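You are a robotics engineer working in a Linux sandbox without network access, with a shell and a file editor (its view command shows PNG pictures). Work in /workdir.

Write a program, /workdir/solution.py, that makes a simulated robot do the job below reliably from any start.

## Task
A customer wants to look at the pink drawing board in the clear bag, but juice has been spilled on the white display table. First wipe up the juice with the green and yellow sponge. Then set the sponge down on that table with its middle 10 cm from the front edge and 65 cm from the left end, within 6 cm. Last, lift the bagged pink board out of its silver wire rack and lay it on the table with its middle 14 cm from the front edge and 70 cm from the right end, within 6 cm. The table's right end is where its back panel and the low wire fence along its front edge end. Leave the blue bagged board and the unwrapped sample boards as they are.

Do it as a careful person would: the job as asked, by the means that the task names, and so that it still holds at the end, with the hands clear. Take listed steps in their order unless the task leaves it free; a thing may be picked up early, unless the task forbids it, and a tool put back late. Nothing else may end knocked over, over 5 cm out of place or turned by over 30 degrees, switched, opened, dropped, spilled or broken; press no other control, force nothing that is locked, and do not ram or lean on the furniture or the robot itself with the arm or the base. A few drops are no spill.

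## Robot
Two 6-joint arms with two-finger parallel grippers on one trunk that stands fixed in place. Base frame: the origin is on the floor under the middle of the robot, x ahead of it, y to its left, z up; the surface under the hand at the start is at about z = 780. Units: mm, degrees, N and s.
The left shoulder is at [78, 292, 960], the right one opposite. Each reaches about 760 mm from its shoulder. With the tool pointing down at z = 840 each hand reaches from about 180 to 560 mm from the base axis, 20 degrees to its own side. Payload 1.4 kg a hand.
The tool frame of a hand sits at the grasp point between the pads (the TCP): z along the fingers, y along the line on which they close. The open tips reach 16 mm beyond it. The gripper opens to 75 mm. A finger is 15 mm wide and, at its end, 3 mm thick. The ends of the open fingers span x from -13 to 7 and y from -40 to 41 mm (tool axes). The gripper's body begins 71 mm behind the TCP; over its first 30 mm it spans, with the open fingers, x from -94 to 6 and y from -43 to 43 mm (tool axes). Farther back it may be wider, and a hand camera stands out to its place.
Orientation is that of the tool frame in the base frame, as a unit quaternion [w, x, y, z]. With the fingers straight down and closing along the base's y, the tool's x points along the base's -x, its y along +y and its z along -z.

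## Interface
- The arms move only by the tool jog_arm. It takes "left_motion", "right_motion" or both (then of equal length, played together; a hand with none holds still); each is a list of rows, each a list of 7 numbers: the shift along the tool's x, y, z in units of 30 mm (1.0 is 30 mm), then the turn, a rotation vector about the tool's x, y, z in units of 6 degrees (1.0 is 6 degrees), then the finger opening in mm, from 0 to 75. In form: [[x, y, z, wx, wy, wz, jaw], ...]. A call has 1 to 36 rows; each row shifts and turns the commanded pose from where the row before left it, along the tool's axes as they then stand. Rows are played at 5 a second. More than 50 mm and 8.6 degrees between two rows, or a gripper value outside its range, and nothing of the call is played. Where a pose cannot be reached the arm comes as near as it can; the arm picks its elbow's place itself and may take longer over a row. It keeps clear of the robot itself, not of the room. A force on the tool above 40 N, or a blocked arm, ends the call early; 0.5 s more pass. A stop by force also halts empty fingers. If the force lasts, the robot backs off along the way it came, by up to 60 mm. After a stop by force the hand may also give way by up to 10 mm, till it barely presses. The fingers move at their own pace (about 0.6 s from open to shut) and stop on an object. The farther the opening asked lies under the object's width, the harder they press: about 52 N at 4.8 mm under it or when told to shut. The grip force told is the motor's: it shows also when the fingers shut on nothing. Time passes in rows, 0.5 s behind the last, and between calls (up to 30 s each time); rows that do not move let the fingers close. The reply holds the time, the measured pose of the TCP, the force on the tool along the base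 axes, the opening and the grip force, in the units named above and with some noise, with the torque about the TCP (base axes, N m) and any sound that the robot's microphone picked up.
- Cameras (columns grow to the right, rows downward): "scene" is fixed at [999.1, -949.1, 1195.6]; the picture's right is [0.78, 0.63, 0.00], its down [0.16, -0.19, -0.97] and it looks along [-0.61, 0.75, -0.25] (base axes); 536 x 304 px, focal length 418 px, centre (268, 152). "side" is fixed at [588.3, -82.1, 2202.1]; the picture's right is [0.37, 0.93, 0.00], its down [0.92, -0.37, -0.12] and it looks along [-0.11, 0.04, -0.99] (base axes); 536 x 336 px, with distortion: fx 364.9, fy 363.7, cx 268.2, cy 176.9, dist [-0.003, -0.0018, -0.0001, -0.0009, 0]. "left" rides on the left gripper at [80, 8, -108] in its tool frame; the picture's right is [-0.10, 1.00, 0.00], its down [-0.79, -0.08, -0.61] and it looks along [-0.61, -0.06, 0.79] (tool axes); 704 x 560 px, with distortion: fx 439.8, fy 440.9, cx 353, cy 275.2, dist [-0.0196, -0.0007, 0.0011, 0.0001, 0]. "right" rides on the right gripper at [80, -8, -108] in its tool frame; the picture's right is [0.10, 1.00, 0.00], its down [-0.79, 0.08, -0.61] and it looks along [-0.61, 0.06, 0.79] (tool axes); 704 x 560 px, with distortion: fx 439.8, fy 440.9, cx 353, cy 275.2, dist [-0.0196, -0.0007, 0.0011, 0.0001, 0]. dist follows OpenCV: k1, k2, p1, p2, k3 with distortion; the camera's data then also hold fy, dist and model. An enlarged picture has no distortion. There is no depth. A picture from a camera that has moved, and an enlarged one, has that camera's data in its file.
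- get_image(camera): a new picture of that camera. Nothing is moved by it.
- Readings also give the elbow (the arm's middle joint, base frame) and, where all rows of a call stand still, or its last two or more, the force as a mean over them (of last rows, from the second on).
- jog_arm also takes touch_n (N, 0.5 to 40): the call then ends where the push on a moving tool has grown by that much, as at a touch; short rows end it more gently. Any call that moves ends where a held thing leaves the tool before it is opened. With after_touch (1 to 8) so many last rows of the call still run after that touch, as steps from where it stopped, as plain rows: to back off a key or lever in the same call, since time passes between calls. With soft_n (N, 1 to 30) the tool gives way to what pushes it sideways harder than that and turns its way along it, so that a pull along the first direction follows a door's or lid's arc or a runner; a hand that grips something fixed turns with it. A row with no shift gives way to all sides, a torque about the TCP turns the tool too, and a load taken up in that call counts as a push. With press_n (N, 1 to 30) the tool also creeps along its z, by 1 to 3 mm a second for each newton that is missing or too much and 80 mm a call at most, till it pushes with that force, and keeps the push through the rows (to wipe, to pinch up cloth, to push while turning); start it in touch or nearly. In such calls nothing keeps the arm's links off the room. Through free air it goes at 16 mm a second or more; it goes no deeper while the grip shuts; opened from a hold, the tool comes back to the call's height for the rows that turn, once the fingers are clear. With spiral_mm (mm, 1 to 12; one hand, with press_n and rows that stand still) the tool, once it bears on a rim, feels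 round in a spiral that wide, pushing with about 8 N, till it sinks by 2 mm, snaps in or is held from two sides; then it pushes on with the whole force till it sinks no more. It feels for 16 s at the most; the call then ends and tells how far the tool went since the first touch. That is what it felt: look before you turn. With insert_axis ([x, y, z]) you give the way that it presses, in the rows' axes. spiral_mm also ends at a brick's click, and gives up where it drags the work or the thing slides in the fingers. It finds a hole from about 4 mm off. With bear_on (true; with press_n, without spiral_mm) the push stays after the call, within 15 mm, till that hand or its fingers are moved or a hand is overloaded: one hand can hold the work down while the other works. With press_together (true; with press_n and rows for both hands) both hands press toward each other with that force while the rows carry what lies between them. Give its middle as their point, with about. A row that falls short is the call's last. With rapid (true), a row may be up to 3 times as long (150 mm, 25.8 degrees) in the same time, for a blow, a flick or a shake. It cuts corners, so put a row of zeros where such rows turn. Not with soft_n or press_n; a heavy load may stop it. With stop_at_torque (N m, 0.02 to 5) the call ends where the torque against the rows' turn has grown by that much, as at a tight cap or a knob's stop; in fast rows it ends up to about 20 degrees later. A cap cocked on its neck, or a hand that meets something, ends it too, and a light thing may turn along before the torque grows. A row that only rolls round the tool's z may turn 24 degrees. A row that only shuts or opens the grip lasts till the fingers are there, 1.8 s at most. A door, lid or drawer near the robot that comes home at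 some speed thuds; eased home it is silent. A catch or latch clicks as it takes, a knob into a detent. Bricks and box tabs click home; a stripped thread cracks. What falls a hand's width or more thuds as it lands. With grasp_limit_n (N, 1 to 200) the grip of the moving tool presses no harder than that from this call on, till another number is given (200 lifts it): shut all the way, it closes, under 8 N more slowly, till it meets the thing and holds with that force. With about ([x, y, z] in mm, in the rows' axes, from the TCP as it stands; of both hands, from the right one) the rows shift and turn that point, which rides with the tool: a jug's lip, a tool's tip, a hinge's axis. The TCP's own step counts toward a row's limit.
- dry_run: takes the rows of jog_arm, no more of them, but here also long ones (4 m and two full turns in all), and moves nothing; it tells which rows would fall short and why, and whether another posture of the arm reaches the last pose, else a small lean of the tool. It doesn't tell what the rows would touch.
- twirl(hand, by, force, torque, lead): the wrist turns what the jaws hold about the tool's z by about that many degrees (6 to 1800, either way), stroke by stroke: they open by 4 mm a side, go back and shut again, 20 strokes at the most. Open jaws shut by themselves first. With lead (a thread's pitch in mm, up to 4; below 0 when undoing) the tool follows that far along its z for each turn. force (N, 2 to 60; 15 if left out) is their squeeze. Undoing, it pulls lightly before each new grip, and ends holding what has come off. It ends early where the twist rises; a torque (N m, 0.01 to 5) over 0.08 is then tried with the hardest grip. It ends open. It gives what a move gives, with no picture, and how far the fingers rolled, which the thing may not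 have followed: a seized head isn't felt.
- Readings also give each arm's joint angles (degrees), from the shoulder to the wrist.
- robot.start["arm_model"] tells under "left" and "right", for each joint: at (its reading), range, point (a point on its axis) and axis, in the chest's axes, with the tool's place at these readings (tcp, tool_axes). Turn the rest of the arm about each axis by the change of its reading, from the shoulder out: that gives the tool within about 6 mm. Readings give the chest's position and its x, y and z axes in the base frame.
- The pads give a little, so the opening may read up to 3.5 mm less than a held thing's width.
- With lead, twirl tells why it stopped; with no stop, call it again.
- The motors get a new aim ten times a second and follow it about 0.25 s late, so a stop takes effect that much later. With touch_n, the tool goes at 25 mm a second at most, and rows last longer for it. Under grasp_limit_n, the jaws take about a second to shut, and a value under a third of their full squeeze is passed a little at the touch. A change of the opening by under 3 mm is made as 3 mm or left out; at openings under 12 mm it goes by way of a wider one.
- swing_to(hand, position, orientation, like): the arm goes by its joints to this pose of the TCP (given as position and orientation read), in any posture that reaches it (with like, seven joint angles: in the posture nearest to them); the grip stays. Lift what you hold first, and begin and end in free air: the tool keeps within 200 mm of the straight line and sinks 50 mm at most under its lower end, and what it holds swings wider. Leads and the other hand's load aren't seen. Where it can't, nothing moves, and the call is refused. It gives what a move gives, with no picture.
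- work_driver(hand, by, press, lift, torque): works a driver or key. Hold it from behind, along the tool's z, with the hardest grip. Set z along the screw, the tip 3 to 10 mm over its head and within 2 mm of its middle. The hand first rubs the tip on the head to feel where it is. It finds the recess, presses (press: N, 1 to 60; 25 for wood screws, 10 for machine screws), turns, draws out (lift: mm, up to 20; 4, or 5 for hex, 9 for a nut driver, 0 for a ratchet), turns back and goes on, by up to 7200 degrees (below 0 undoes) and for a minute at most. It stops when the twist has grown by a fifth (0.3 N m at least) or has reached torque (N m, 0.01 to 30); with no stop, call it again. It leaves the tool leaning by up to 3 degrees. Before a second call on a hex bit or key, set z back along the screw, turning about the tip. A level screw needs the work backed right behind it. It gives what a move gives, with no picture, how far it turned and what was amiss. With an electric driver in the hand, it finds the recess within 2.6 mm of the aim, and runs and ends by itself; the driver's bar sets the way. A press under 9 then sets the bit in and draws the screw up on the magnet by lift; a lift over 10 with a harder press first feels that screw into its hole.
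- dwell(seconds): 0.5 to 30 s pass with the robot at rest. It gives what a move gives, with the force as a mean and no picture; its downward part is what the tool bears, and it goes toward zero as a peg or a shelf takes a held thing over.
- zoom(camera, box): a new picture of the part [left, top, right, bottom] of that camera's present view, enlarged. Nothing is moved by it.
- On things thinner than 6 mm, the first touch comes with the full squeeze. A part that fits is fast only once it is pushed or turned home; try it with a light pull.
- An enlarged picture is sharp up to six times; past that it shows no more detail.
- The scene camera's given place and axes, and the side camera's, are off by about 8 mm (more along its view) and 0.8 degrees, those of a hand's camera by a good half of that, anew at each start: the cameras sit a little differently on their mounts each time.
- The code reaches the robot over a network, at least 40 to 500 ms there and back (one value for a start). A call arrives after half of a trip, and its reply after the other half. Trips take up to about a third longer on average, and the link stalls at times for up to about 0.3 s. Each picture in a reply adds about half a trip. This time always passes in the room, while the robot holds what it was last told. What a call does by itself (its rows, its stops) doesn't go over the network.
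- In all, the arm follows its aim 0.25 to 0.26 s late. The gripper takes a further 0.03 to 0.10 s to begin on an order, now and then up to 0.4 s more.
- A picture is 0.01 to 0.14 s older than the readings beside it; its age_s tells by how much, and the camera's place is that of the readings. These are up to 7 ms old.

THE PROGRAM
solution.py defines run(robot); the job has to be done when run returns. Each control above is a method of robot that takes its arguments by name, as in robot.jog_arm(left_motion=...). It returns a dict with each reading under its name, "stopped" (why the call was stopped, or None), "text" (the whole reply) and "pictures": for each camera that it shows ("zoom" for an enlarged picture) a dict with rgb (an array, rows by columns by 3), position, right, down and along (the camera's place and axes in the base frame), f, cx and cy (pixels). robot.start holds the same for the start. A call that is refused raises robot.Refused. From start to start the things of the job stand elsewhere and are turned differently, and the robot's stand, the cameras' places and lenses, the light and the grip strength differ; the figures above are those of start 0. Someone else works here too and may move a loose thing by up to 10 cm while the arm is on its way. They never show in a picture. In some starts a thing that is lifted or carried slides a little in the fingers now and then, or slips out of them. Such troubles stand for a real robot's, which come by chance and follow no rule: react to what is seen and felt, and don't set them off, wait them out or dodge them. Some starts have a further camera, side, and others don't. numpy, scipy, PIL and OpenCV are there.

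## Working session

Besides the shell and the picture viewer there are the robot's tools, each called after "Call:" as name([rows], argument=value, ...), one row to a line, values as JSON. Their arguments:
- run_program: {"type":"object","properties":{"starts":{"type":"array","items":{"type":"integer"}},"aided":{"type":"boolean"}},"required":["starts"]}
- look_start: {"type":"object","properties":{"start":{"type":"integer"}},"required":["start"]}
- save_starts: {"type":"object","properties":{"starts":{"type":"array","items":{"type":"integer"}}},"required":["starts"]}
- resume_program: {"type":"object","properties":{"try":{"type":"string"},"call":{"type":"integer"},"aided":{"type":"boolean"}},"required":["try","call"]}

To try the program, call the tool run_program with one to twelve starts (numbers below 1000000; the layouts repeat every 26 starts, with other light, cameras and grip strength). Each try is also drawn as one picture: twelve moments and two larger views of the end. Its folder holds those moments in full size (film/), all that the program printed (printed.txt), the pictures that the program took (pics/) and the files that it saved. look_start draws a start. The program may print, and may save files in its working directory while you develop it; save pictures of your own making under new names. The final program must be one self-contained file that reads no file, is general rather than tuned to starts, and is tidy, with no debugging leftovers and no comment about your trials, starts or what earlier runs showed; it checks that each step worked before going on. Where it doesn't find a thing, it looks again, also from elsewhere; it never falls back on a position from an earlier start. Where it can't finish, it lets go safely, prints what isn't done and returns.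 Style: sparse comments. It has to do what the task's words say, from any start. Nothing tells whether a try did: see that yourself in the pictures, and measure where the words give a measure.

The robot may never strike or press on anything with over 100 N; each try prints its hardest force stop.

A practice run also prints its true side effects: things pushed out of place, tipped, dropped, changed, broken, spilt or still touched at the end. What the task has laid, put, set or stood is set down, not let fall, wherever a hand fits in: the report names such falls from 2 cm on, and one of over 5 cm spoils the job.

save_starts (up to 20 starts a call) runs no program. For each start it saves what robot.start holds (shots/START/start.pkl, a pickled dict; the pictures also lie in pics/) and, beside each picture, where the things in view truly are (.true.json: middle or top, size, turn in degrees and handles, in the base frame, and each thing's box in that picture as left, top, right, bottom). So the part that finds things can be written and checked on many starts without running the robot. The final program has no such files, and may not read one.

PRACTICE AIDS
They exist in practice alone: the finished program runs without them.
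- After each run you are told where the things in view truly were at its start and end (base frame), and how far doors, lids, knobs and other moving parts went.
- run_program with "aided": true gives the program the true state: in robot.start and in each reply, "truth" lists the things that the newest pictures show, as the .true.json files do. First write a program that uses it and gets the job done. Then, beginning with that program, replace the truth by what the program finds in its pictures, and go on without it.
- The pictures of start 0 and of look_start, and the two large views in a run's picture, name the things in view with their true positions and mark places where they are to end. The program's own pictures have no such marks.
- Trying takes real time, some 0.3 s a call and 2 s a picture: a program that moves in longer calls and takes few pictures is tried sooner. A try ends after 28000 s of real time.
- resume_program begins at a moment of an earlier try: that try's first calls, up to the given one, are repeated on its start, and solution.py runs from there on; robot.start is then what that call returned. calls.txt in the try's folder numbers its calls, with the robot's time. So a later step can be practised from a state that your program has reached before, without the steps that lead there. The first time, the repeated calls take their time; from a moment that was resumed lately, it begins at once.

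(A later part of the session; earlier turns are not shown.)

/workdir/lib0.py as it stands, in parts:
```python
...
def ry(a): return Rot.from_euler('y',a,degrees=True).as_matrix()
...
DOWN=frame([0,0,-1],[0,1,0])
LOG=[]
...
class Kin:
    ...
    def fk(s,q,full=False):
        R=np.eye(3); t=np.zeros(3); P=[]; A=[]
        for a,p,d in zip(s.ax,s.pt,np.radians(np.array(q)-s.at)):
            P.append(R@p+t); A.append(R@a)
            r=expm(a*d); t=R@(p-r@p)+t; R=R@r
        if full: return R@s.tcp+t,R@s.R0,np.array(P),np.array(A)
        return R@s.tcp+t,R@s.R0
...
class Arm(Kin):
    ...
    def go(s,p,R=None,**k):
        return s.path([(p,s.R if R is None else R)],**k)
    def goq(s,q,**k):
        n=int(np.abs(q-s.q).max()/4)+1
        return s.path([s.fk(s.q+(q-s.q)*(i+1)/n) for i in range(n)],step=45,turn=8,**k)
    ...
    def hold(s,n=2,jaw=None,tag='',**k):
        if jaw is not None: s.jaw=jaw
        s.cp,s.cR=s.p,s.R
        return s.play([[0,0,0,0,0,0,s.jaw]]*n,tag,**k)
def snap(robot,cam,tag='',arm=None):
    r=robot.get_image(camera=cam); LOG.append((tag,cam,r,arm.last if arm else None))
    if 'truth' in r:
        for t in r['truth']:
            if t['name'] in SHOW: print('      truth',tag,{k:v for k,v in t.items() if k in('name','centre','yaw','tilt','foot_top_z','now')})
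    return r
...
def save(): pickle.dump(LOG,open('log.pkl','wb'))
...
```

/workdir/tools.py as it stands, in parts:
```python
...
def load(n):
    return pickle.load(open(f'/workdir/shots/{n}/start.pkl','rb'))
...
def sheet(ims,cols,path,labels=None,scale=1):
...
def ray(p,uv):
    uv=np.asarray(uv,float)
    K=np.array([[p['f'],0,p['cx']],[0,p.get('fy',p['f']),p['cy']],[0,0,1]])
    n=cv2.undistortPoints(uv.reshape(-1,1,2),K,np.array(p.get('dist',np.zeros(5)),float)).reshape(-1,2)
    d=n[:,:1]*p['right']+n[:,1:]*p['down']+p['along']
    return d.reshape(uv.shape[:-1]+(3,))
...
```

```bash
cd /workdir; cat runs/006_start0/printed.txt | grep -v "header card" | cut -c1-200 | head -28
```

```text
 l t 5.0 p [ 212.5  562.4 1040.6] err [-0.3 -2.3 -2.7] rot [-1.   0.7  0. ] F [1.6 1.3 0.9] M [-0.9  0.1  0.2] w 75.0 0.0 q [-60.   0.  90.  71.  90.   0.] 
 r t 6.3 p [ 536.6 -299.8  931.3] err [-1.3 -0.4 -6.7] rot [ 0.1  1.2 -0.1] F [8.3 0.6 1. ] M [0.4 0.8 0.6] w 75.0 0.1 q [ 0. 47. 49. 70. 90.  0.] 
 r t 8.3 p [ 516.6 -299.5 1108.6] err [ 0.   0.3 -2.7] rot [-0.  -0.3  0.1] F [-2.7  0.3 -6.2] M [ 0.1 -0.7 -0.1] w 75.0 0.0 q [ 0. 27. 44. 74. 90.  0.] 
 r t 11.9 p [ 268.  -406.9 1122.6] err [-2.2  0.5  5.5] rot [-0.6 -0.4  0.2] F [ 1.7 -0.6  2.9] M [-0.4  1.2  0. ] w 75.0 0.1 q [-50. -28. 102.  71.  69.  50.] 
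 r t 13.1 p [ 305.5 -416.8 1053.2] err [-1.1  1.   2.6] rot [ 0.1 -0.9  0. ] F [-1.4 -0.7  1.9] M [0.6 0.7 0.8] w 75.0 0.1 q [-44. -27. 119.  52.  72.  56.] 
      truth pre [418.0, -422.0, 908.0] -90.0 128 [782.0, 1033.0] in hand [ 26.5  -3.6 181.8] card 14.2
 r t 15.2 p [ 349.8 -430.7  997.7] err [ 0.8 -0.7  1.4] rot [0.1 0.  0.1] F [-0.7 -1.1  2.5] M [0.3 0.7 0.9] w 75.0 0.1 q [-38. -18. 126.  35.  76.  60.] 
shut r t 17.1 p [ 348.3 -431.2  996. ] err [-1.5 -0.5 -1.7] rot [ 0.1  0.3 -0.2] F [-1.6 -0.2  1.7] M [-0.5  0.6  0.1] w 35.4 52.2 q [-38. -18. 126.  35.  76.  60.] 
      truth shut [418.0, -422.0, 908.0] -90.0 128 [782.0, 1034.0] in hand [ 28.4   1.3 109. ] card 14.7
lift r t 19.4 p [ 343.9 -427.5 1028.8] err [-14.4   3.7 -27.2] rot [ 1.9  6.  -0.4] F [-2.2  1.3 -8.1] M [-0.6  2.1  0.8] w 35.4 52.2 q [-37. -15. 113.  50.  79.  60.] 
      truth lift [403.0, -417.0, 933.0] -91.0 122 [792.0, 1073.0] in hand [ 27.2  -0.2 109.7] card 14.6
lift r t 23.1 p [ 363.6 -399.1 1224.6] err [-16.4   0.9  -5.4] rot [-0.4  1.7 -0.6] F [ -3.5   2.2 -11.6] M [-1.   3.   0.6] w 35.4 52.0 q [-32. -10.  70.  74.  78.  68.] 
      truth high [443.0, -393.0, 1147.0] -91.0 136 [1033.0, 1261.0] in hand [ 26.6  -1.2 107.9] card -24.5
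side r t 26.7 p [ 425.7 -196.1 1225.8] err [-4.3  3.9 -4.2] rot [-4.2  1.6  3.5] F [ 0.7 -0.9 -3.4] M [0.  3.9 1. ] w 35.4 51.5 q [ 20.   2.  58.  78. 115. 100.] 
      truth side [504.0, -186.0, 1145.0] -86.0 135 [1014.0, 1275.0] in hand [ 30.4  -3.5 108.7] card -33.5
  !! unreachable [ 430 -200 1200] [ 18.6  28.6  13.8  99.1 101.9  14.5] -11.121524408548908
      truth mid [504.0, -186.0, 1145.0] -86.0 135 [1014.0, 1275.0] in hand [ 30.4  -3.5 108.7] card -33.7
      truth mid {'name': 'bagged drawing board', 'centre': [504.0, -186.0, 1145.0], 'yaw': -86.0, 'tilt': 135, 'foot_top_z': [1014.0, 1275.0]}
lean55 r t 37.1 p [ 433.8 -201.9 1201.2] err [ 3.8 -1.9  1.2] rot [ 0.1 -0.2 -2.2] F [ 0.4  1.  -3.4] M [-0.1  3.9 -1. ] w 35.4 52.0 q [ 21.   0.  66.  61. 109.  14.] 
 r t 39.2 p [ 433.7 -201.8 1201.2] err [-0.1  0.1  0. ] rot [0. 0. 0.] F [ 0.4 -0.5 -4.7] M [ 0.3  4.4 -0.5] w 35.4 51.8 q [ 21.   0.  66.  61. 109.  14.] 
      truth lean55 [505.0, -202.0, 1112.0] -2.0 90 [847.0, 1378.0] in hand [ 32.5   2.3 109.4] card -51.9
lean70 r t 41.6 p [ 435.4 -198.2 1186.7] err [  5.4   1.8 -13.3] rot [-1.   1.6  0.6] F [4.4 1.8 0.8] M [-0.2  5.8 -0.7] w 35.4 51.7 q [ 23. -13.  94.  33. 111.   8.] 
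 r t 43.8 p [ 435.5 -198.  1186.1] err [ 0.1  0.2 -0.6] rot [-0.1  0.   0.1] F [ 3.4  1.6 -0.3] M [-0.2  5.5 -0.1] w 35.4 52.2 q [ 23. -13.  94.  33. 111.   8.] 
      truth lean70 [524.0, -196.0, 1116.0] 3.0 89 [844.0, 1387.0] in hand [ 32.5   2.2 108.1] card -52.2
lean90 r t 46.7 p [ 439.1 -198.  1191.2] err [ 9.1  2.  -8.8] rot [-1.3  0.6 -0.6] F [ 3.6  0.2 -1.1] M [0.4 6.4 0.3] w 35.4 52.3 q [ 26. -24. 119.  -5. 117.  -1.] 
 r t 48.9 p [ 439.1 -197.9 1191. ] err [ 0.   0.1 -0.2] rot [ 0.   0.1 -0. ] F [ 2.9  0.2 -1. ] M [0.5 6.1 0.4] w 35.4 52.0 q [ 26. -24. 119.  -5. 117.  -1.] 
      truth lean90 [547.0, -198.0, 1158.0] 7.0 89 [905.0, 1412.0] in hand [ 31.6   1.9 108.3] card -90.0
      truth mid {'name': 'bagged drawing board', 'centre': [547.0, -198.0, 1158.0], 'yaw': 7.0, 'tilt': 89, 'foot_top_z': [905.0, 1412.0]}
```

View /workdir/runs/006_start0/film.png

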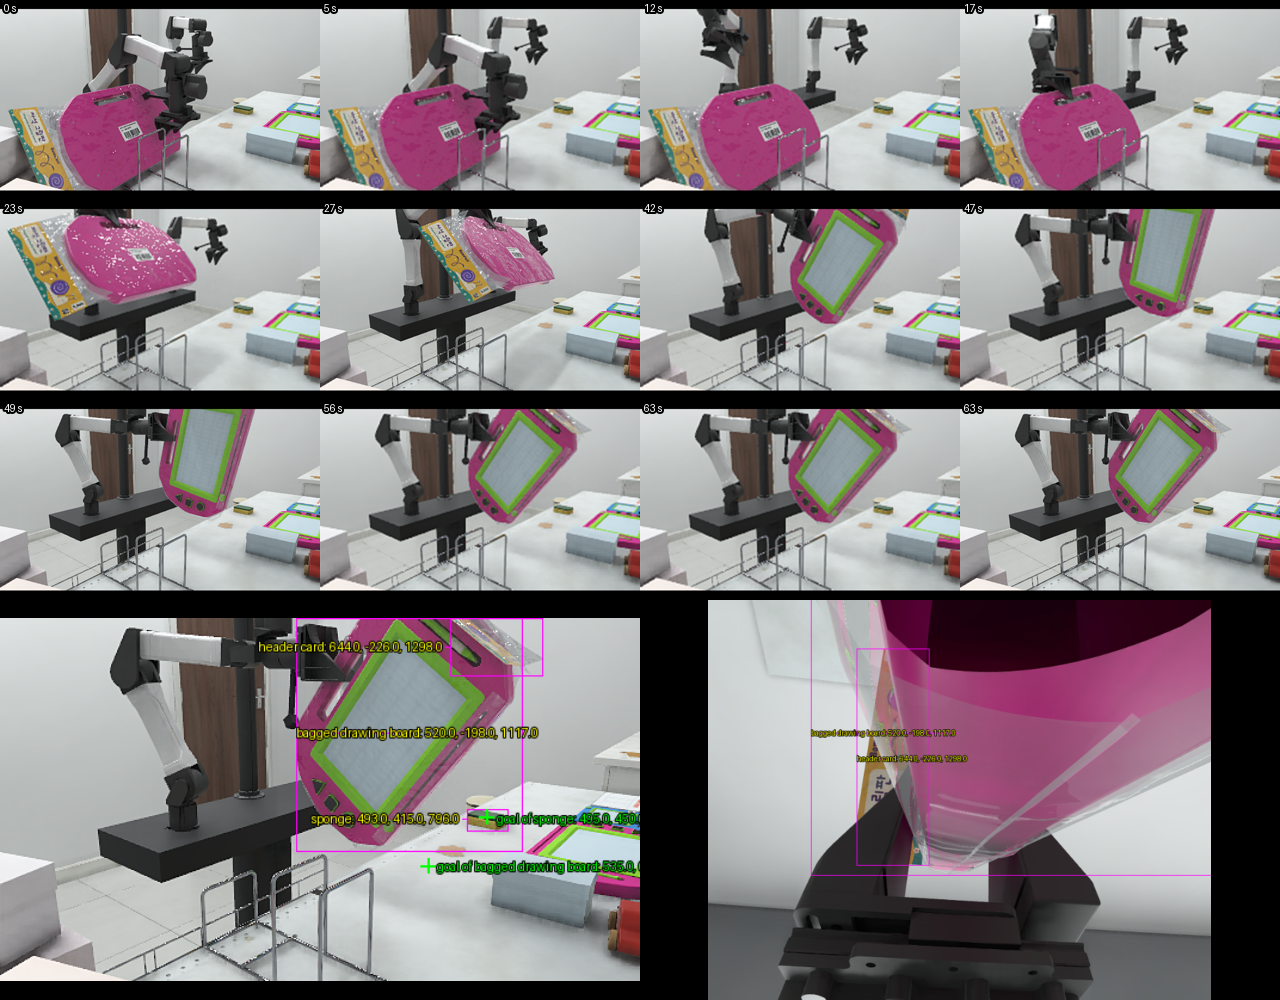

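```bash
cd /workdir; cat > exp/e4.py <<'E'
def run(robot):
    L=Arm(robot,'left'); R=Arm(robot,'right')
    if R.p[2]<950:
        R.go(R.p+[40,0,60],ry(-15)@DOWN); R.go(R.p+[-20,0,180],ry(-35)@DOWN)
    elif R.p[1]<-300:
        pass
    R.goq(np.array([R.q[0],-25,80,80,90,0.]))
    for q in [(0,-10,90,80,90,0),(-40,5,75,82,90,0),(-45,10,80,75,100,-20),(-20,20,75,84,90,-20),(20,20,80,80,90,20),(25,25,95,60,90,80),(10,0,80,82,90,-60),(10,0,80,82,90,60),(0,-30,125,55,90,0),(35,0,85,84,90,10),(-60,0,90,70,90,0)]:
        L.goq(np.array(q,float)); L.hold(1); snap(robot,'left','L',L)
    for q in [(45,-15,85,84,90,0),(55,0,85,84,90,55),(60,0,85,84,90,-10),(65,20,80,80,90,65),(65,-20,110,65,110,-20),(50,-20,90,84,110,90),(20,-35,95,84,90,20),(-10,-30,85,84,90,0),(-25,0,55,86,90,0),(-20,10,50,86,90,70),(0,10,45,86,90,-80)]:
        R.goq(np.array(q,float)); R.hold(1); snap(robot,'right','R',R)
    LOG.append(('start',None,robot.start,None))
    save()
E
cat lib0.py exp/e4.py > solution.py
python3 -c "
from tools import *; from lib0 import *
s=load(0)
for side,Q in (('left',[(0,-10,90,80,90,0),(-40,5,75,82,90,0),(-45,10,80,75,100,-20),(-20,20,75,84,90,-20),(20,20,80,80,90,20),(25,25,95,60,90,80),(10,0,80,82,90,-60),(10,0,80,82,90,60),(0,-30,125,55,90,0),(35,0,85,84,90,10),(-60,0,90,70,90,0)]),('right',[(0,-25,80,80,90,0),(45,-15,85,84,90,0),(55,0,85,84,90,55),(60,0,85,84,90,-10),(65,20,80,80,90,65),(65,-20,110,65,110,-20),(50,-20,90,84,110,90),(20,-35,95,84,90,20),(-10,-30,85,84,90,0),(-25,0,55,86,90,0),(-20,10,50,86,90,70),(0,10,45,86,90,-80)])):
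    K=Kin(s,side)
    for q in Q:
        p,R=K.fk(q); print(q,p,R[:,2]*10,p+R@[80,0,-108])
"
```

```text
(0, -10, 90, 80, 90, 0) [ 305.7  299.8 1080.9] [ 3.4  0.  -9.4] [ 193.6  299.8 1155. ]
(-40, 5, 75, 82, 90, 0) [ 294.5  496.7 1082.6] [ 2.4  2.  -9.5] [ 210.6  426.3 1160.6]
(-45, 10, 80, 75, 100, -20) [ 263.6  565.3 1042.3] [ 0.6  3.  -9.5] [ 186.1  499.4 1130.1]
(-20, 20, 75, 84, 90, -20) [ 357.7  424.3 1005.6] [  0.2   0.1 -10. ] [ 276.   423.6 1112.3]
(20, 20, 80, 80, 90, 20) [356.  176.  984.4] [ -0.   0. -10.] [ 276.   176.  1092.4]
(25, 25, 95, 60, 90, 80) [373.4 105.8 888.5] [ -0.   0. -10.] [327.5  40.3 996.5]
(10, 0, 80, 82, 90, -60) [ 366.1  284.6 1090.4] [ 3.  -0.5 -9.5] [ 307.8  365.2 1180.8]
(10, 0, 80, 82, 90, 60) [ 352.8  209.4 1090.4] [ 3.  -0.5 -9.5] [ 270.5  153.6 1180.8]
(0, -30, 125, 55, 90, 0) [279.2 299.8 997.1] [ 5.   0.  -8.7] [ 155.9  299.8 1050.6]
(35, 0, 85, 84, 90, 10) [ 270.3  143.2 1061.1] [ 1.6 -1.1 -9.8] [ 182.1  188.  1152.1]
(-60, 0, 90, 70, 90, 0) [ 212.8  564.7 1043.3] [ 1.7  3.  -9.4] [ 156.7  467.6 1117.4]
(0, -25, 80, 80, 90, 0) [ 273.4 -300.2 1188. ] [ 7.1 -0.  -7.1] [ 140.5 -300.2 1207.8]
(45, -15, 85, 84, 90, 0) [ 220.5 -139.6 1120. ] [ 3.1  3.1 -9. ] [ 136.2 -223.9 1182.1]
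(55, 0, 85, 84, 90, 55) [ 191.   -50.2 1064.6] [ 1.1  1.6 -9.8] [  99.6  -66.4 1161.8]
(60, 0, 85, 84, 90, -10) [ 197.6  -77.  1061.1] [ 1.   1.7 -9.8] [ 160.6 -168.8 1152.1]
(65, 20, 80, 80, 90, 65) [168.9  27.9 984.5] [  0.  -0. -10.] [  88.9   27.9 1092.5]
(65, -20, 110, 65, 110, -20) [ 222.4 -119.6 1046.7] [ 4.8  2.2 -8.5] [ 163.6 -219.1 1115.4]
(50, -20, 90, 84, 110, 90) [ 230.5 -121.  1127.9] [ 5.3  1.  -8.4] [ 123.8  -73.8 1194.5]
(20, -35, 95, 84, 90, 20) [ 203.7 -231.8 1132.1] [ 5.5  2.  -8.1] [  77.6 -248.6 1175.3]
(-10, -30, 85, 84, 90, 0) [ 235.9 -331.2 1168.2] [ 6.5 -1.1 -7.5] [ 106.6 -308.4 1197.2]
(-25, 0, 55, 86, 90, 0) [ 334.8 -428.4 1199.4] [ 5.7 -2.7 -7.8] [ 216.9 -373.4 1233. ]
(-20, 10, 50, 86, 90, 70) [ 421.7 -387.9 1186.9] [ 5.3 -1.9 -8.3] [ 369.3 -288.9 1261.2]
(0, 10, 45, 86, 90, -80) [ 437.2 -343.5 1218.2] [ 6.3 -0.  -7.8] [ 358.5 -422.3 1293.4]
```

Call:
run_program(starts=[0,1,3,4,14,20], aided=true)

```text
start 0: the program ran to its end; ended at 117 s after 70 calls; force stops 0; side effects: sponge was laid on the spill, not wiped over it; picture: runs/007_start0/film.png
truly, at the start (base frame, mm): sponge middle [493.0, 415.0, 796.0]; display table front top [535.0, 400.0, 780.0], turned -90.0 degrees; bagged drawing board middle [418.0, -422.0, 908.0], turned -90.0 degrees; three-hoop board rack middle [583.0, -466.0, 864.0], turned -90.0 degrees; header card middle [421.0, -674.0, 922.0], turned to 14.2 degrees (shut 0.0, open 90.0); small gift box lid middle [770.0, -25.0, 848.0], turned -86.0 degrees; small gift box middle [770.0, -25.0, 819.0], turned -86.0 degrees; carded letter set middle [406.0, -108.0, 524.0], turned -90.0 degrees; carded letter set middle [393.0, -104.0, 524.0], turned -90.0 degrees; carded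 letter set middle [381.0, -100.0, 524.0], turned -90.0 degrees; carded letter set middle [368.0, -108.0, 524.0], turned -90.0 degrees; carded blue doodle pad middle [480.0, -528.0, 527.0], turned -126.0 degrees; carded letter set middle [356.0, -104.0, 524.0], turned -90.0 degrees; carded blue doodle pad middle [411.0, -514.0, 527.0], turned -126.0 degrees; carded letter set middle [343.0, -100.0, 524.0], turned -90.0 degrees
truly, at the end (base frame, mm): sponge middle [493.0, 415.0, 796.0]; display table front top [535.0, 400.0, 780.0], turned -90.0 degrees; bagged drawing board middle [418.0, -422.0, 908.0], turned -90.0 degrees; three-hoop board rack middle [583.0, -466.0, 864.0], turned -90.0 degrees; header card middle [421.0, -674.0, 922.0], turned to 14.2 degrees (shut 0.0, open 90.0)
truly, parts that move: header card turns from 0 (shut) to 90 (open) degrees: 14.2 at the start, 14.2 to 14.2 on the way, 14.2 at the end; eraser slider slides from 0 (shut) to 250 (open) mm: 0 at the start, 0 to 0 on the way, 0 at the end
] err [ 0.4 -1.4  2.4] rot [ 0.3 -0.4 -0.8] F [0.1 1.8 1.8] M [-0.4  0.  -0.7] w 75.0 0.0 q [ 19. -35.  94.  84.  90.  20.] 
 r t 95.7 p [ 204.1 -233.2 1134.4] err [ 0.   0.  -0.1] rot [0. 0. 0.] F [0.2 1.6 1.7] M [-0.4  0.1 -0.4] w 75.0 0.0 q [ 19. -35.  94.  84.  90.  20.] 
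      truth R {'name': 'bagged drawing board', 'centre': [418.0, -422.0, 908.0], 'yaw': -90.0, 'tilt': 128, 'foot_top_z': [782.0, 1033.0]}
 r t 98.0 p [ 233.8 -331.7 1164.6] err [-2.1 -0.5 -3.6] rot [0.3 0.8 0.5] F [-1.1  1.7 -5.4] M [ 0.3  0.4 -1.1] w 75.0 0.0 q [-11. -30.  86.  84.  89.  -1.] 
 r t 98.8 p [ 233.7 -331.8 1164.7] err [-0.1 -0.1  0.1] rot [-0.1 -0.1 -0. ] F [-1.4  1.7 -2.7] M [ 0.   0.1 -1.1] w 75.0 0.0 q [-11. -30.  86.  84.  89.  -1.] 
      truth R {'name': 'bagged drawing board', 'centre': [418.0, -422.0, 908.0], 'yaw': -90.0, 'tilt': 128, 'foot_top_z': [782.0, 1033.0]}
 r t 101.1 p [ 336.2 -428.4 1204.1] err [ 1.4 -0.   4.7] rot [-0.2 -0.7  0.5] F [-2.1  2.8 -6.8] M [-0.5 -0.5 -0.2] w 75.0 0.2 q [-25.   0.  53.  86.  90.  -0.] 
 r t 101.9 p [ 336.2 -428.5 1204.1] err [ 0.  -0.1  0. ] rot [0. 0. 0.] F [-1.6  1.7 -5.7] M [-0.4 -0.5 -0.3] w 75.0 0.1 q [-25.   0.  53.  86.  90.  -0.] 
      truth R {'name': 'bagged drawing board', 'centre': [418.0, -422.0, 908.0], 'yaw': -90.0, 'tilt': 128, 'foot_top_z': [782.0, 1033.0]}
      truth R {'name': 'header card', 'centre': [421.0, -674.0, 922.0], 'now': 14.2}
 r t 106.3 p [ 420.2 -386.6 1186.4] err [-1.5  1.3 -0.5] rot [ 0.1  0.4 -0.4] F [-3.4 -0.6 -6. ] M [-0.3 -0.2  0.6] w 75.0 0.1 q [-20.  10.  50.  86.  90.  70.] 
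 r t 107.1 p [ 420.6 -386.8 1186. ] err [ 0.4 -0.2 -0.4] rot [0.1 0.1 0. ] F [-2.4  0.6 -4.8] M [0.1 0.  0.8] w 75.0 0.0 q [-20.  10.  50.  86.  90.  70.] 
      truth R {'name': 'bagged drawing board', 'centre': [418.0, -422.0, 908.0], 'yaw': -90.0, 'tilt': 128, 'foot_top_z': [782.0, 1033.0]}
      truth R {'name': 'header card', 'centre': [421.0, -674.0, 922.0], 'now': 14.2}
 r t 116.0 p [ 439.7 -344.7 1215.8] err [ 2.5 -1.2 -2.4] rot [ 0.4  0.1 -0.7] F [-0.1 -1.1  1. ] M [ 0.8  0.5 -0.3] w 75.0 0.0 q [ -0.  10.  45.  86.  90. -79.] 
 r t 116.8 p [ 439.9 -343.9 1215.5] err [ 0.2  0.8 -0.3] rot [0.  0.1 0.2] F [-0.2 -0.9 -0.9] M [0.5 0.  0. ] w 75.0 0.1 q [ -0.  10.  45.  86.  90. -79.] 
      truth R {'name': 'bagged drawing board', 'centre': [418.0, -422.0, 908.0], 'yaw': -90.0, 'tilt': 128, 'foot_top_z': [782.0, 1033.0]}
      truth R {'name': 'header card', 'centre': [421.0, -674.0, 922.0], 'now': 14.2}

start 1: the program crashed; ended at 0 s after 1 calls; force stops 0; side effects: sponge was laid on the spill, not wiped over it; picture: runs/007_start1/film.png
truly, at the start (base frame, mm): sponge middle [478.0, 265.0, 796.0]; display table front top [585.0, 400.0, 780.0], turned -90.0 degrees; bagged drawing board middle [468.0, -422.0, 908.0], turned -90.0 degrees
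truly, at the end (base frame, mm): sponge middle [478.0, 265.0, 796.0]; display table front top [585.0, 400.0, 780.0], turned -90.0 degrees; bagged drawing board middle [468.0, -422.0, 908.0], turned -90.0 degrees
Traceback (most recent call last):
  File "solution.py", line 114, in run
    R.goq(np.array([R.q[0],-25,80,80,90,0.]))
    ~~~~~^^^^^^^^^^^^^^^^^^^^^^^^^^^^^^^^^^^^
  File "solution.py", line 78, in goq
    return s.path([s.fk(s.q+(q-s.q)*(i+1)/n) for i in range(n)],step=45,turn=8,**k)
           ~~~~~~^^^^^^^^^^^^^^^^^^^^^^^^^^^^^^^^^^^^^^^^^^^^^^^^^^^^^^^^^^^^^^^^^^
  File "solution.py", line 73, in path
    return s.play(s.rows(poses,step,turn),tag,**k)
           ~~~~~~^^^^^^^^^^^^^^^^^^^^^^^^^^^^^^^^^
  File "solution.py", line 65, in play
    r=s.r.jog_arm(**{s.side+'_motion':rows[i:i+36]},**k); s.read(r)
Refused: 75.1 is not a number from 0 to 75

start 3: the program ran to its end; ended at 119 s after 70 calls; force stops 0; side effects: sponge was laid on the spill, not wiped over it; picture: runs/007_start3/film.png
truly, at the start (base frame, mm): sponge middle [435.0, 353.0, 796.0]; display table front top [535.0, 450.0, 780.0], turned -90.0 degrees; bagged drawing board middle [418.0, -372.0, 908.0], turned -90.0 degrees; three-hoop board rack middle [583.0, -416.0, 864.0], turned -90.0 degrees; small gift box lid middle [770.0, 25.0, 848.0], turned -86.0 degrees; small gift box middle [770.0, 25.0, 819.0], turned -86.0 degrees; carded letter set middle [406.0, -58.0, 524.0], turned -90.0 degrees; carded letter set middle [393.0, -54.0, 524.0], turned -90.0 degrees; carded letter set middle [381.0, -50.0, 524.0], turned -90.0 degrees; carded letter set middle [368.0, -58.0, 524.0], turned -90.0 degrees; carded letter set middle [356.0,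 -54.0, 524.0], turned -90.0 degrees; carded letter set middle [343.0, -50.0, 524.0], turned -90.0 degrees; header card middle [421.0, -624.0, 922.0], turned to 14.2 degrees (shut 0.0, open 90.0)
truly, at the end (base frame, mm): sponge middle [435.0, 353.0, 796.0]; display table front top [535.0, 450.0, 780.0], turned -90.0 degrees; bagged drawing board middle [418.0, -372.0, 908.0], turned -90.0 degrees; header card middle [421.0, -624.0, 922.0], turned to 14.2 degrees (shut 0.0, open 90.0); three-hoop board rack middle [583.0, -416.0, 864.0], turned -90.0 degrees
truly, parts that move: header card turns from 0 (shut) to 90 (open) degrees: 14.2 at the start, 14.2 to 14.2 on the way, 14.2 at the end; eraser slider slides from 0 (shut) to 250 (open) mm: 0 at the start, 0 to 0 on the way, 0 at the end
 [ 20. -35.  95.  84.  90.  20.] 
 r t 96.4 p [ 202.9 -231.8 1133.1] err [ 0.  -0.1  0. ] rot [-0.1 -0.1 -0. ] F [0.  1.4 1.8] M [ 0.1  0.1 -0.8] w 75.0 0.1 q [ 20. -35.  95.  84.  90.  20.] 
      truth R {'name': 'bagged drawing board', 'centre': [418.0, -372.0, 908.0], 'yaw': -90.0, 'tilt': 128, 'foot_top_z': [782.0, 1033.0]}
 r t 98.9 p [ 235.9 -331.3 1168.6] err [-0.1 -0.4  0.4] rot [0.  0.1 0.1] F [ 0.4  2.9 -0.6] M [-0.2  0.2 -1. ] w 75.0 0.1 q [-10. -30.  85.  84.  90.  -0.] 
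 r t 99.7 p [ 236.2 -331.6 1168.4] err [ 0.3 -0.3 -0.2] rot [0. 0. 0.] F [-0.3  2.4 -1.6] M [-0.1  0.1 -0.7] w 75.0 0.0 q [-10. -30.  85.  84.  90.  -0.] 
      truth R {'name': 'bagged drawing board', 'centre': [418.0, -372.0, 908.0], 'yaw': -90.0, 'tilt': 128, 'foot_top_z': [782.0, 1033.0]}
      truth R {'name': 'header card', 'centre': [421.0, -624.0, 922.0], 'now': 14.2}
 r t 102.4 p [ 334.5 -426.4 1199.4] err [-0.4  1.7  0. ] rot [-0.   0.   0.2] F [-3.6  2.5 -7.4] M [-0.3 -0.5 -0.4] w 75.0 0.0 q [-25.  -0.  55.  86.  90.   0.] 
 r t 103.2 p [ 334.5 -426.4 1199.6] err [0.  0.  0.2] rot [-0.  -0.1 -0. ] F [-1.   2.  -4.6] M [-0.3  0.2 -0.3] w 75.0 0.1 q [-25.  -0.  55.  86.  90.   0.] 
      truth R {'name': 'bagged drawing board', 'centre': [418.0, -372.0, 908.0], 'yaw': -90.0, 'tilt': 128, 'foot_top_z': [782.0, 1033.0]}
      truth R {'name': 'header card', 'centre': [421.0, -624.0, 922.0], 'now': 14.2}
 r t 107.7 p [ 420.7 -389.9 1186.1] err [-1.  -2.3 -0.9] rot [-0.2  0.  -0.1] F [ 3.3 -2.9  6. ] M [0.4 0.8 0.9] w 75.0 0.0 q [-20.  10.  51.  86.  90.  70.] 
 r t 108.5 p [ 420.8 -389.8 1185.8] err [ 0.1  0.1 -0.3] rot [ 0.   0.  -0.1] F [ 0.3 -0.4  2.9] M [-0.3  0.3  0.5] w 75.0 0.0 q [-20.  10.  51.  86.  90.  70.] 
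      truth R {'name': 'bagged drawing board', 'centre': [418.0, -372.0, 908.0], 'yaw': -90.0, 'tilt': 128, 'foot_top_z': [782.0, 1033.0]}
      truth R {'name': 'header card', 'centre': [421.0, -624.0, 922.0], 'now': 14.2}
 r t 117.8 p [ 438.1 -343.3 1217.9] err [ 0.7 -0.1 -0.4] rot [ 0.7  0.2 -0.4] F [-2.8 -1.3 -5.4] M [ 0.2 -0.4 -0.3] w 75.0 0.0 q [ -0.  11.  44.  87.  90. -79.] 
 r t 118.7 p [ 438.  -343.4 1218. ] err [-0.1 -0.1  0.1] rot [0. 0. 0.] F [-2.7  0.1 -2.8] M [ 0.1 -0.2  0. ] w 75.0 0.1 q [ -0.  11.  44.  87.  90. -79.] 
      truth R {'name': 'bagged drawing board', 'centre': [418.0, -372.0, 908.0], 'yaw': -90.0, 'tilt': 128, 'foot_top_z': [782.0, 1033.0]}
      truth R {'name': 'header card', 'centre': [421.0, -624.0, 922.0], 'now': 14.2}

start 4: the program ran to its end; ended at 118 s after 68 calls; force stops 0; side effects: sponge was laid on the spill, not wiped over it; picture: runs/007_start4/film.png
truly, at the start (base frame, mm): sponge middle [472.0, 240.0, 796.0]; display table front top [535.0, 350.0, 780.0], turned -90.0 degrees; bagged drawing board middle [418.0, -472.0, 908.0], turned -90.0 degrees
truly, at the end (base frame, mm): sponge middle [472.0, 240.0, 796.0]; display table front top [535.0, 350.0, 780.0], turned -90.0 degrees; bagged drawing board middle [418.0, -472.0, 908.0], turned -90.0 degrees; three-hoop board rack middle [582.0, -516.0, 864.0], turned -90.0 degrees
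truly, parts that move: eraser slider slides from 0 (shut) to 250 (open) mm: 0 at the start, 0 to 0 on the way, 0 at the end; header card turns from 0 (shut) to 90 (open) degrees: 14.2 at the start, 14.2 to 14.2 on the way, 14.2 at the end
tilt': 128, 'foot_top_z': [782.0, 1033.0]}
 r t 94.2 p [ 204.1 -232.4 1134.3] err [ 0.3 -0.8  2.4] rot [ 0.3 -0.3 -0.5] F [-1.2  2.8  3.4] M [-0.2  0.2 -0.7] w 75.0 0.0 q [ 20. -35.  94.  84.  90.  20.] 
 r t 95.1 p [ 204.1 -232.5 1134.2] err [ 0.  -0.1 -0.1] rot [-0.1  0.  -0. ] F [0.8 3.1 1.8] M [-0.4 -0.1 -0.4] w 75.0 0.1 q [ 20. -35.  94.  84.  90.  20.] 
      truth R {'name': 'bagged drawing board', 'centre': [418.0, -472.0, 908.0], 'yaw': -90.0, 'tilt': 128, 'foot_top_z': [782.0, 1033.0]}
 r t 97.7 p [ 234.2 -331.3 1165.8] err [-1.8 -0.3 -2.1] rot [ 0.1 -0.1  0.2] F [-0.1  2.8 -0.5] M [ 0.   0.2 -0.8] w 75.0 0.1 q [-11. -31.  86.  84.  89.  -0.] 
 r t 98.5 p [ 234.2 -331.3 1165.9] err [0.  0.  0.1] rot [0. 0. 0.] F [-1.1  1.4 -2.6] M [-0.3 -0.3 -0.6] w 75.0 0.1 q [-11. -31.  86.  84.  89.  -0.] 
      truth R {'name': 'bagged drawing board', 'centre': [418.0, -472.0, 908.0], 'yaw': -90.0, 'tilt': 128, 'foot_top_z': [782.0, 1033.0]}
 r t 101.1 p [ 334.6 -426.  1200.3] err [-0.3  2.1  1.2] rot [0.  0.1 0.1] F [-2.3  2.3 -6. ] M [-0.3 -0.5 -0.3] w 75.0 0.0 q [-25.   0.  54.  87.  90.   0.] 
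 r t 102.0 p [ 334.3 -426.8 1201. ] err [-0.3 -0.8  0.7] rot [-0.1 -0.1 -0.1] F [-1.7  2.2 -5.4] M [-0.2 -0.7 -0.1] w 75.0 0.0 q [-25.   0.  54.  87.  90.   0.] 
      truth R {'name': 'bagged drawing board', 'centre': [418.0, -472.0, 908.0], 'yaw': -90.0, 'tilt': 128, 'foot_top_z': [782.0, 1033.0]}
      truth R {'name': 'header card', 'centre': [421.0, -724.0, 922.0], 'now': 14.2}
 r t 106.5 p [ 421.5 -388.2 1186.1] err [-0.2 -0.7 -0.6] rot [-0.2  0.2 -0.2] F [-4.5  1.  -4.9] M [-0.3 -0.1  0.7] w 75.0 0.1 q [-20.  10.  50.  86.  90.  70.] 
 r t 107.4 p [ 421.5 -388.2 1186.1] err [0. 0. 0.] rot [ 0.  -0.1  0.2] F [-3.9 -1.  -3.7] M [0.3 0.1 0.3] w 75.0 0.1 q [-20.  10.  50.  86.  90.  70.] 
      truth R {'name': 'bagged drawing board', 'centre': [418.0, -472.0, 908.0], 'yaw': -90.0, 'tilt': 128, 'foot_top_z': [782.0, 1033.0]}
      truth R {'name': 'header card', 'centre': [421.0, -724.0, 922.0], 'now': 14.2}
 r t 116.7 p [ 439.3 -344.3 1215.8] err [ 1.9 -1.1 -2.2] rot [ 0.4  0.4 -0.6] F [-2.7 -0.1 -5.5] M [ 0.1  0.1 -0.7] w 75.0 0.0 q [ -0.  11.  44.  86.  90. -79.] 
 r t 117.5 p [ 439.2 -344.3 1215.9] err [-0.1  0.   0.1] rot [ 0.1 -0.1 -0.1] F [-2.  -1.4 -4.6] M [ 0.2 -0.1 -0.4] w 75.0 0.0 q [ -0.  11.  44.  86.  90. -79.] 
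      truth R {'name': 'bagged drawing board', 'centre': [418.0, -472.0, 908.0], 'yaw': -90.0, 'tilt': 128, 'foot_top_z': [782.0, 1033.0]}

start 14: the program ran to its end; ended at 115 s after 68 calls; force stops 0; side effects: sponge was laid on the spill, not wiped over it; picture: runs/007_start14/film.png
truly, at the start (base frame, mm): sponge middle [506.0, 294.0, 796.0]; display table front top [585.0, 350.0, 780.0], turned -90.0 degrees; bagged drawing board middle [468.0, -472.0, 908.0], turned -90.0 degrees
truly, at the end (base frame, mm): sponge middle [506.0, 294.0, 796.0]; display table front top [585.0, 350.0, 780.0], turned -90.0 degrees; bagged drawing board middle [468.0, -472.0, 908.0], turned -90.0 degrees
truly, parts that move: eraser slider slides from 0 (shut) to 250 (open) mm: 0 at the start, 0 to 0 on the way, 0 at the end; header card turns from 0 (shut) to 90 (open) degrees: 14.2 at the start, 14.2 to 14.2 on the way, 14.2 at the end
yaw': -90.0, 'tilt': 128, 'foot_top_z': [782.0, 1033.0]}
 r t 91.8 p [ 204.3 -232.8 1136.9] err [ 0.5 -1.1  4.9] rot [ 0.7 -0.6 -0.8] F [ 1.5 -0.8  3.9] M [0.4 0.3 0.1] w 75.0 0.0 q [ 19. -35.  94.  84.  90.  20.] 
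 r t 92.6 p [ 204.3 -233.  1137. ] err [ 0.  -0.2  0.1] rot [ 0.   0.  -0.1] F [0.9 0.8 1. ] M [0.2 0.1 0.4] w 75.0 0.1 q [ 19. -35.  94.  84.  90.  20.] 
      truth R {'name': 'bagged drawing board', 'centre': [468.0, -472.0, 908.0], 'yaw': -90.0, 'tilt': 128, 'foot_top_z': [782.0, 1033.0]}
 r t 95.1 p [ 235.2 -331.6 1162.8] err [-0.7 -0.5 -5.3] rot [0.1 0.9 0.3] F [-0.1  3.1 -4.8] M [ 0.  -0.2 -0.3] w 75.0 0.0 q [-11. -30.  86.  84.  89.  -1.] 
 r t 95.9 p [ 235.2 -331.7 1162.8] err [ 0.  -0.1  0. ] rot [0. 0. 0.] F [ 0.   1.2 -3.4] M [ 0.3  0.2 -0.6] w 75.0 0.1 q [-11. -30.  86.  84.  89.  -1.] 
      truth R {'name': 'bagged drawing board', 'centre': [468.0, -472.0, 908.0], 'yaw': -90.0, 'tilt': 128, 'foot_top_z': [782.0, 1033.0]}
 r t 98.3 p [ 334.8 -427.5 1203.7] err [-0.   0.7  4.4] rot [-0.5 -0.8  0.1] F [-2.   2.9 -4.7] M [-0.1 -0.3 -0.9] w 75.0 0.1 q [-25.  -0.  54.  86.  90.   0.] 
 r t 99.2 p [ 334.7 -427.6 1203.8] err [-0.1 -0.1  0.1] rot [0. 0. 0.] F [-2.2  2.5 -4.1] M [-0.2 -0.8 -0.4] w 75.0 0.0 q [-25.  -0.  54.  86.  90.   0.] 
      truth R {'name': 'bagged drawing board', 'centre': [468.0, -472.0, 908.0], 'yaw': -90.0, 'tilt': 128, 'foot_top_z': [782.0, 1033.0]}
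      truth R {'name': 'header card', 'centre': [471.0, -724.0, 922.0], 'now': 14.2}
 r t 103.6 p [ 424.3 -391.6 1189.2] err [ 2.6 -3.9  2.3] rot [-0.6 -0.7 -0.2] F [-3.   1.1 -6.6] M [-0.8 -1.4  0.7] w 75.0 0.1 q [-20.  10.  50.  85.  90.  70.] 
 r t 104.4 p [ 424.3 -391.6 1189.3] err [0.  0.  0.1] rot [-0.  -0.2  0.1] F [-3.4  1.  -6. ] M [-0.8 -1.4  0. ] w 75.0 0.1 q [-20.  10.  50.  85.  90.  70.] 
      truth R {'name': 'bagged drawing board', 'centre': [468.0, -472.0, 908.0], 'yaw': -90.0, 'tilt': 128, 'foot_top_z': [782.0, 1033.0]}
      truth R {'name': 'header card', 'centre': [471.0, -724.0, 922.0], 'now': 14.2}
 r t 113.8 p [ 442.6 -341.4 1219.1] err [5.3 2.1 1. ] rot [ 0.9 -0.8 -0.4] F [ 0.7 -0.9  1.6] M [ 0.5 -2.5 -0.3] w 75.0 0.1 q [  0.  10.  45.  85.  90. -79.] 
 r t 114.6 p [ 442.7 -341.3 1219. ] err [ 0.1  0.1 -0.1] rot [0. 0. 0.] F [-0.3 -0.4 -0.7] M [ 0.3 -2.3 -0.3] w 75.0 0.1 q [  0.  10.  45.  85.  90. -79.] 
      truth R {'name': 'bagged drawing board', 'centre': [468.0, -472.0, 908.0], 'yaw': -90.0, 'tilt': 128, 'foot_top_z': [782.0, 1033.0]}

start 20: the program ran to its end; ended at 137 s after 68 calls; force stops 0; side effects: sponge was laid on the spill, not wiped over it; picture: runs/007_start20/film.png
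truly, at the start (base frame, mm): sponge middle [486.0, 455.0, 796.0]; display table front top [585.0, 450.0, 780.0], turned -90.0 degrees; bagged drawing board middle [468.0, -372.0, 908.0], turned -90.0 degrees; header card middle [471.0, -624.0, 922.0], turned to 14.2 degrees (shut 0.0, open 90.0); tall gift box lid middle [365.0, -765.0, 962.0], turned -72.0 degrees; tall gift box middle [365.0, -765.0, 931.0], turned -72.0 degrees; large shallow gift box lid middle [339.0, -768.0, 863.0], turned -87.0 degrees; large shallow gift box middle [339.0, -768.0, 852.0], turned -87.0 degrees; large deep gift box lid middle [336.0, -761.0, 801.0], turned -90.0 degrees; large deep gift box middle [336.0, -761.0, 783.0], turned -90.0 degrees; three-hoop board rack middle [633.0, -416.0, 864.0], turned -90.0 degrees
truly, at the end (base frame, mm): sponge middle [486.0, 455.0, 796.0]; display table front top [585.0, 450.0, 780.0], turned -90.0 degrees; bagged drawing board middle [468.0, -372.0, 908.0], turned -90.0 degrees; header card middle [471.0, -624.0, 922.0], turned to 14.2 degrees (shut 0.0, open 90.0); three-hoop board rack middle [633.0, -416.0, 864.0], turned -90.0 degrees
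truly, parts that move: header card turns from 0 (shut) to 90 (open) degrees: 14.2 at the start, 14.2 to 14.2 on the way, 14.2 at the end; eraser slider slides from 0 (shut) to 250 (open) mm: 0 at the start, 0 to 0 on the way, 0 at the end
 -35.  94.  84.  90.  20.] 
 r t 111.0 p [ 204.4 -232.7 1135.2] err [-0.3 -0.1 -0.3] rot [ 0.  -0.1 -0.1] F [0.6 0.8 2.5] M [-0.2 -0.3  0. ] w 74.9 0.2 q [ 19. -35.  94.  84.  90.  20.] 
      truth R {'name': 'bagged drawing board', 'centre': [468.0, -372.0, 908.0], 'yaw': -90.0, 'tilt': 128, 'foot_top_z': [782.0, 1033.0]}
 r t 114.1 p [ 235.8 -329.2 1166.4] err [-0.4  2.  -1.7] rot [-0.2  0.5  0.4] F [-1.   3.6 -1.9] M [ 0.1  0.5 -0.8] w 74.9 0.0 q [ -9. -30.  85.  84.  91.   0.] 
 r t 115.3 p [ 235.4 -330.  1166.3] err [-0.4 -0.8 -0.1] rot [-0.1 -0.1 -0.1] F [-0.5  1.3 -3.1] M [ 0.4 -0.1 -0.2] w 74.9 0.1 q [ -9. -30.  85.  84.  91.   0.] 
      truth R {'name': 'bagged drawing board', 'centre': [468.0, -372.0, 908.0], 'yaw': -90.0, 'tilt': 128, 'foot_top_z': [782.0, 1033.0]}
      truth R {'name': 'header card', 'centre': [471.0, -624.0, 922.0], 'now': 14.2}
 r t 118.3 p [ 335.5 -427.7 1202. ] err [0.4 0.6 2.8] rot [-0.2 -0.3  0.5] F [-0.8  1.3 -1.8] M [-0.6 -0.3 -0.4] w 74.9 0.1 q [-25.   0.  54.  86.  90.  -0.] 
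 r t 119.3 p [ 335.3 -428.2 1202. ] err [-0.2 -0.5  0. ] rot [-0.1  0.  -0.1] F [-1.   2.6 -2.2] M [ 0.1 -0.4  0.3] w 74.9 0.2 q [-25.   0.  54.  86.  90.  -0.] 
      truth R {'name': 'bagged drawing board', 'centre': [468.0, -372.0, 908.0], 'yaw': -90.0, 'tilt': 128, 'foot_top_z': [782.0, 1033.0]}
      truth R {'name': 'header card', 'centre': [471.0, -624.0, 922.0], 'now': 14.2}
 r t 124.4 p [ 419.8 -390.2 1186.4] err [-2.1 -2.4 -0.4] rot [ 0.   0.3 -0. ] F [-1.8 -0.3 -1.6] M [-0.3  0.   0. ] w 74.9 0.1 q [-21.  10.  50.  86.  90.  70.] 
 r t 125.5 p [ 419.8 -390.2 1186.4] err [0. 0. 0.] rot [0. 0. 0.] F [-2.1  0.1 -2.4] M [-0.3  0.2 -0.1] w 74.9 0.0 q [-21.  10.  50.  86.  90.  70.] 
      truth R {'name': 'bagged drawing board', 'centre': [468.0, -372.0, 908.0], 'yaw': -90.0, 'tilt': 128, 'foot_top_z': [782.0, 1033.0]}
      truth R {'name': 'header card', 'centre': [471.0, -624.0, 922.0], 'now': 14.2}
 r t 135.6 p [ 439.2 -343.2 1219.3] err [1.6 0.2 1.2] rot [ 0.5 -0.3 -0.7] F [-5.8 -1.1 -9.4] M [ 0.  -0.9  0.4] w 74.9 0.0 q [  0.  11.  44.  86.  90. -79.] 
 r t 136.6 p [ 439.5 -343.3 1219.4] err [ 0.3 -0.1  0.1] rot [ 0.  -0.1  0.2] F [ 0.2 -0.2 -0.1] M [ 0.3 -0.5 -0.3] w 74.9 0.1 q [  0.  11.  44.  86.  90. -79.] 
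      truth R {'name': 'bagged drawing board', 'centre': [468.0, -372.0, 908.0], 'yaw': -90.0, 'tilt': 128, 'foot_top_z': [782.0, 1033.0]}
      truth R {'name': 'header card', 'centre': [471.0, -624.0, 922.0], 'now': 14.2}
```

```bash
cd /workdir; cat > calib0.py <<'E'
from tools import *; from lib0 import *
from scipy.optimize import least_squares
TOP=780.
def on_plane(p,uv,z=TOP):
    d=ray(p,uv); t=(z-p['position'][2])/np.minimum(d[...,2],-1e-3)
    return p['position']+d*t[...,None]
def holes(p):
    g=cv2.cvtColor(p['rgb'],cv2.COLOR_RGB2GRAY); bg=cv2.medianBlur(g,31).astype('f4')
    dark=np.clip(1-cv2.GaussianBlur(g.astype('f4'),(0,0),0.7)/np.maximum(bg,1),0,1)
    n,lab,st,cen=cv2.connectedComponentsWithStats(((dark>0.2)&(bg>90)).astype('u1'))
    w,h,a=st[:,2],st[:,3],st[:,4]
    ok=(a>=3)&(a<400)&(a>0.45*w*h)&(np.maximum(w,h)<3*np.minimum(w,h)); ok[0]=False
    ok&=(st[:,0]>0)&(st[:,1]>0)&(st[:,0]+w<g.shape[1])&(st[:,1]+h<g.shape[0])
    from scipy import ndimage as ndi
    uv=np.array(ndi.center_of_mass(dark,lab,np.flatnonzero(ok))).reshape(-1,2)[:,::-1]+0.5
    if len(uv)<8: return None
    P=on_plane(p,uv)[:,:2]; keep=np.linalg.norm(P-p['position'][:2],axis=1)<900; uv,P=uv[keep],P[keep]
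    best=[]
    D=P[None]-P[:,None]; dist=np.linalg.norm(D,axis=2)
    used=set()
    for i,j in zip(*np.nonzero((dist>20)&(dist<31)&(D[...,1]>0.9*dist))):
        if i in used: continue
        chain={0:i,1:j}
        for sg in (1,-1):
            k=1 if sg>0 else 0; miss=0
            while miss<8:
                k+=sg; ks=np.array(sorted(chain,key=lambda m:abs(m-k))[:6])
                c=np.polyfit(ks,P[[chain[m] for m in ks]],1); e=np.linalg.norm(P-(c[0]*k+c[1]),axis=1)
                if e.min()<2.5+0.7*miss: chain[k]=e.argmin(); miss=0
                else: miss+=1 if len(chain)>3 else 8
        if len(chain)>=6: used|=set(chain.values())
        if len(chain)>len(best): best=chain
    if len(best)<8: return None
    ks=np.array(sorted(best)); return ks-ks[0],uv[[best[k] for k in ks]]
if __name__=='__main__':
    import sys
    ims=[]
    for tag,cam,r,last in pickle.load(open(sys.argv[1]+'/log.pkl','rb'))[:-1]:
        p=r['pictures'][cam]; h=holes(p); im=p['rgb'].copy()
        if h:
            P=on_plane(p,h[1]); c=np.polyfit(h[0],P,1)
            print(tag,len(h[0]),'pitch',np.linalg.norm(c[0]).round(2),'ang',np.degrees(np.arctan2(-c[0,0],c[0,1])).round(1),P[0],P[-1])
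            for u in h[1]: cv2.circle(im,tuple(u.astype(int)),7,(255,0,0),1)
        ims.append(im)
    sheet(ims,6,'view/a.png',list(range(len(ims))),scale=0.42)
E
python3 calib0.py runs/007_start3
```

```text
L 21 pitch 24.21 ang -4.0 [385.3   5.3 780. ] [425.7 584.9 780. ]
L 25 pitch 23.87 ang -3.7 [407.2 460.1 780. ] [ 443.9 1032.3  780. ]
L 26 pitch 23.51 ang -3.0 [397.3 410.7 780. ] [ 433.1 1068.5  780. ]
L 18 pitch 24.52 ang -3.3 [397.  164.2 780. ] [426.7 677.8 780. ]
L 16 pitch 24.84 ang -3.4 [ 392.2 -103.1  780. ] [414.1 269.  780. ]
L 11 pitch 23.95 ang -3.6 [406.9  21.2 780. ] [421.7 260.3 780. ]
L 12 pitch 23.87 ang -4.0 [261.6  -2.4 780. ] [279.9 259.3 780. ]
L 13 pitch 24.27 ang -3.9 [408.5 195.1 780. ] [435.  582.3 780. ]
L 20 pitch 23.77 ang -4.7 [382.5  40.5 780. ] [424.9 561.6 780. ]
L 19 pitch 24.29 ang -4.2 [ 382.9 -166.2  780. ] [414.8 269.8 780. ]
L 18 pitch 23.88 ang -3.6 [406.9 501.6 780. ] [432.1 906.6 780. ]
R 16 pitch 24.28 ang -1.7 [ 389.2 -104.4  780. ] [400.3 260.  780. ]
R 25 pitch 24.29 ang -2.6 [ 379.6 -312.9  780. ] [415.8 487.9 780. ]
R 14 pitch 23.83 ang -1.8 [ 393.3 -113.8  780. ] [404.5 243.3 780. ]
R 13 pitch 23.79 ang -2.9 [ 380.3 -267.1  780. ] [401.8 160.9 780. ]
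R 14 pitch 23.83 ang -1.9 [399.1 -66.  780. ] [409.5 243.8 780. ]
```

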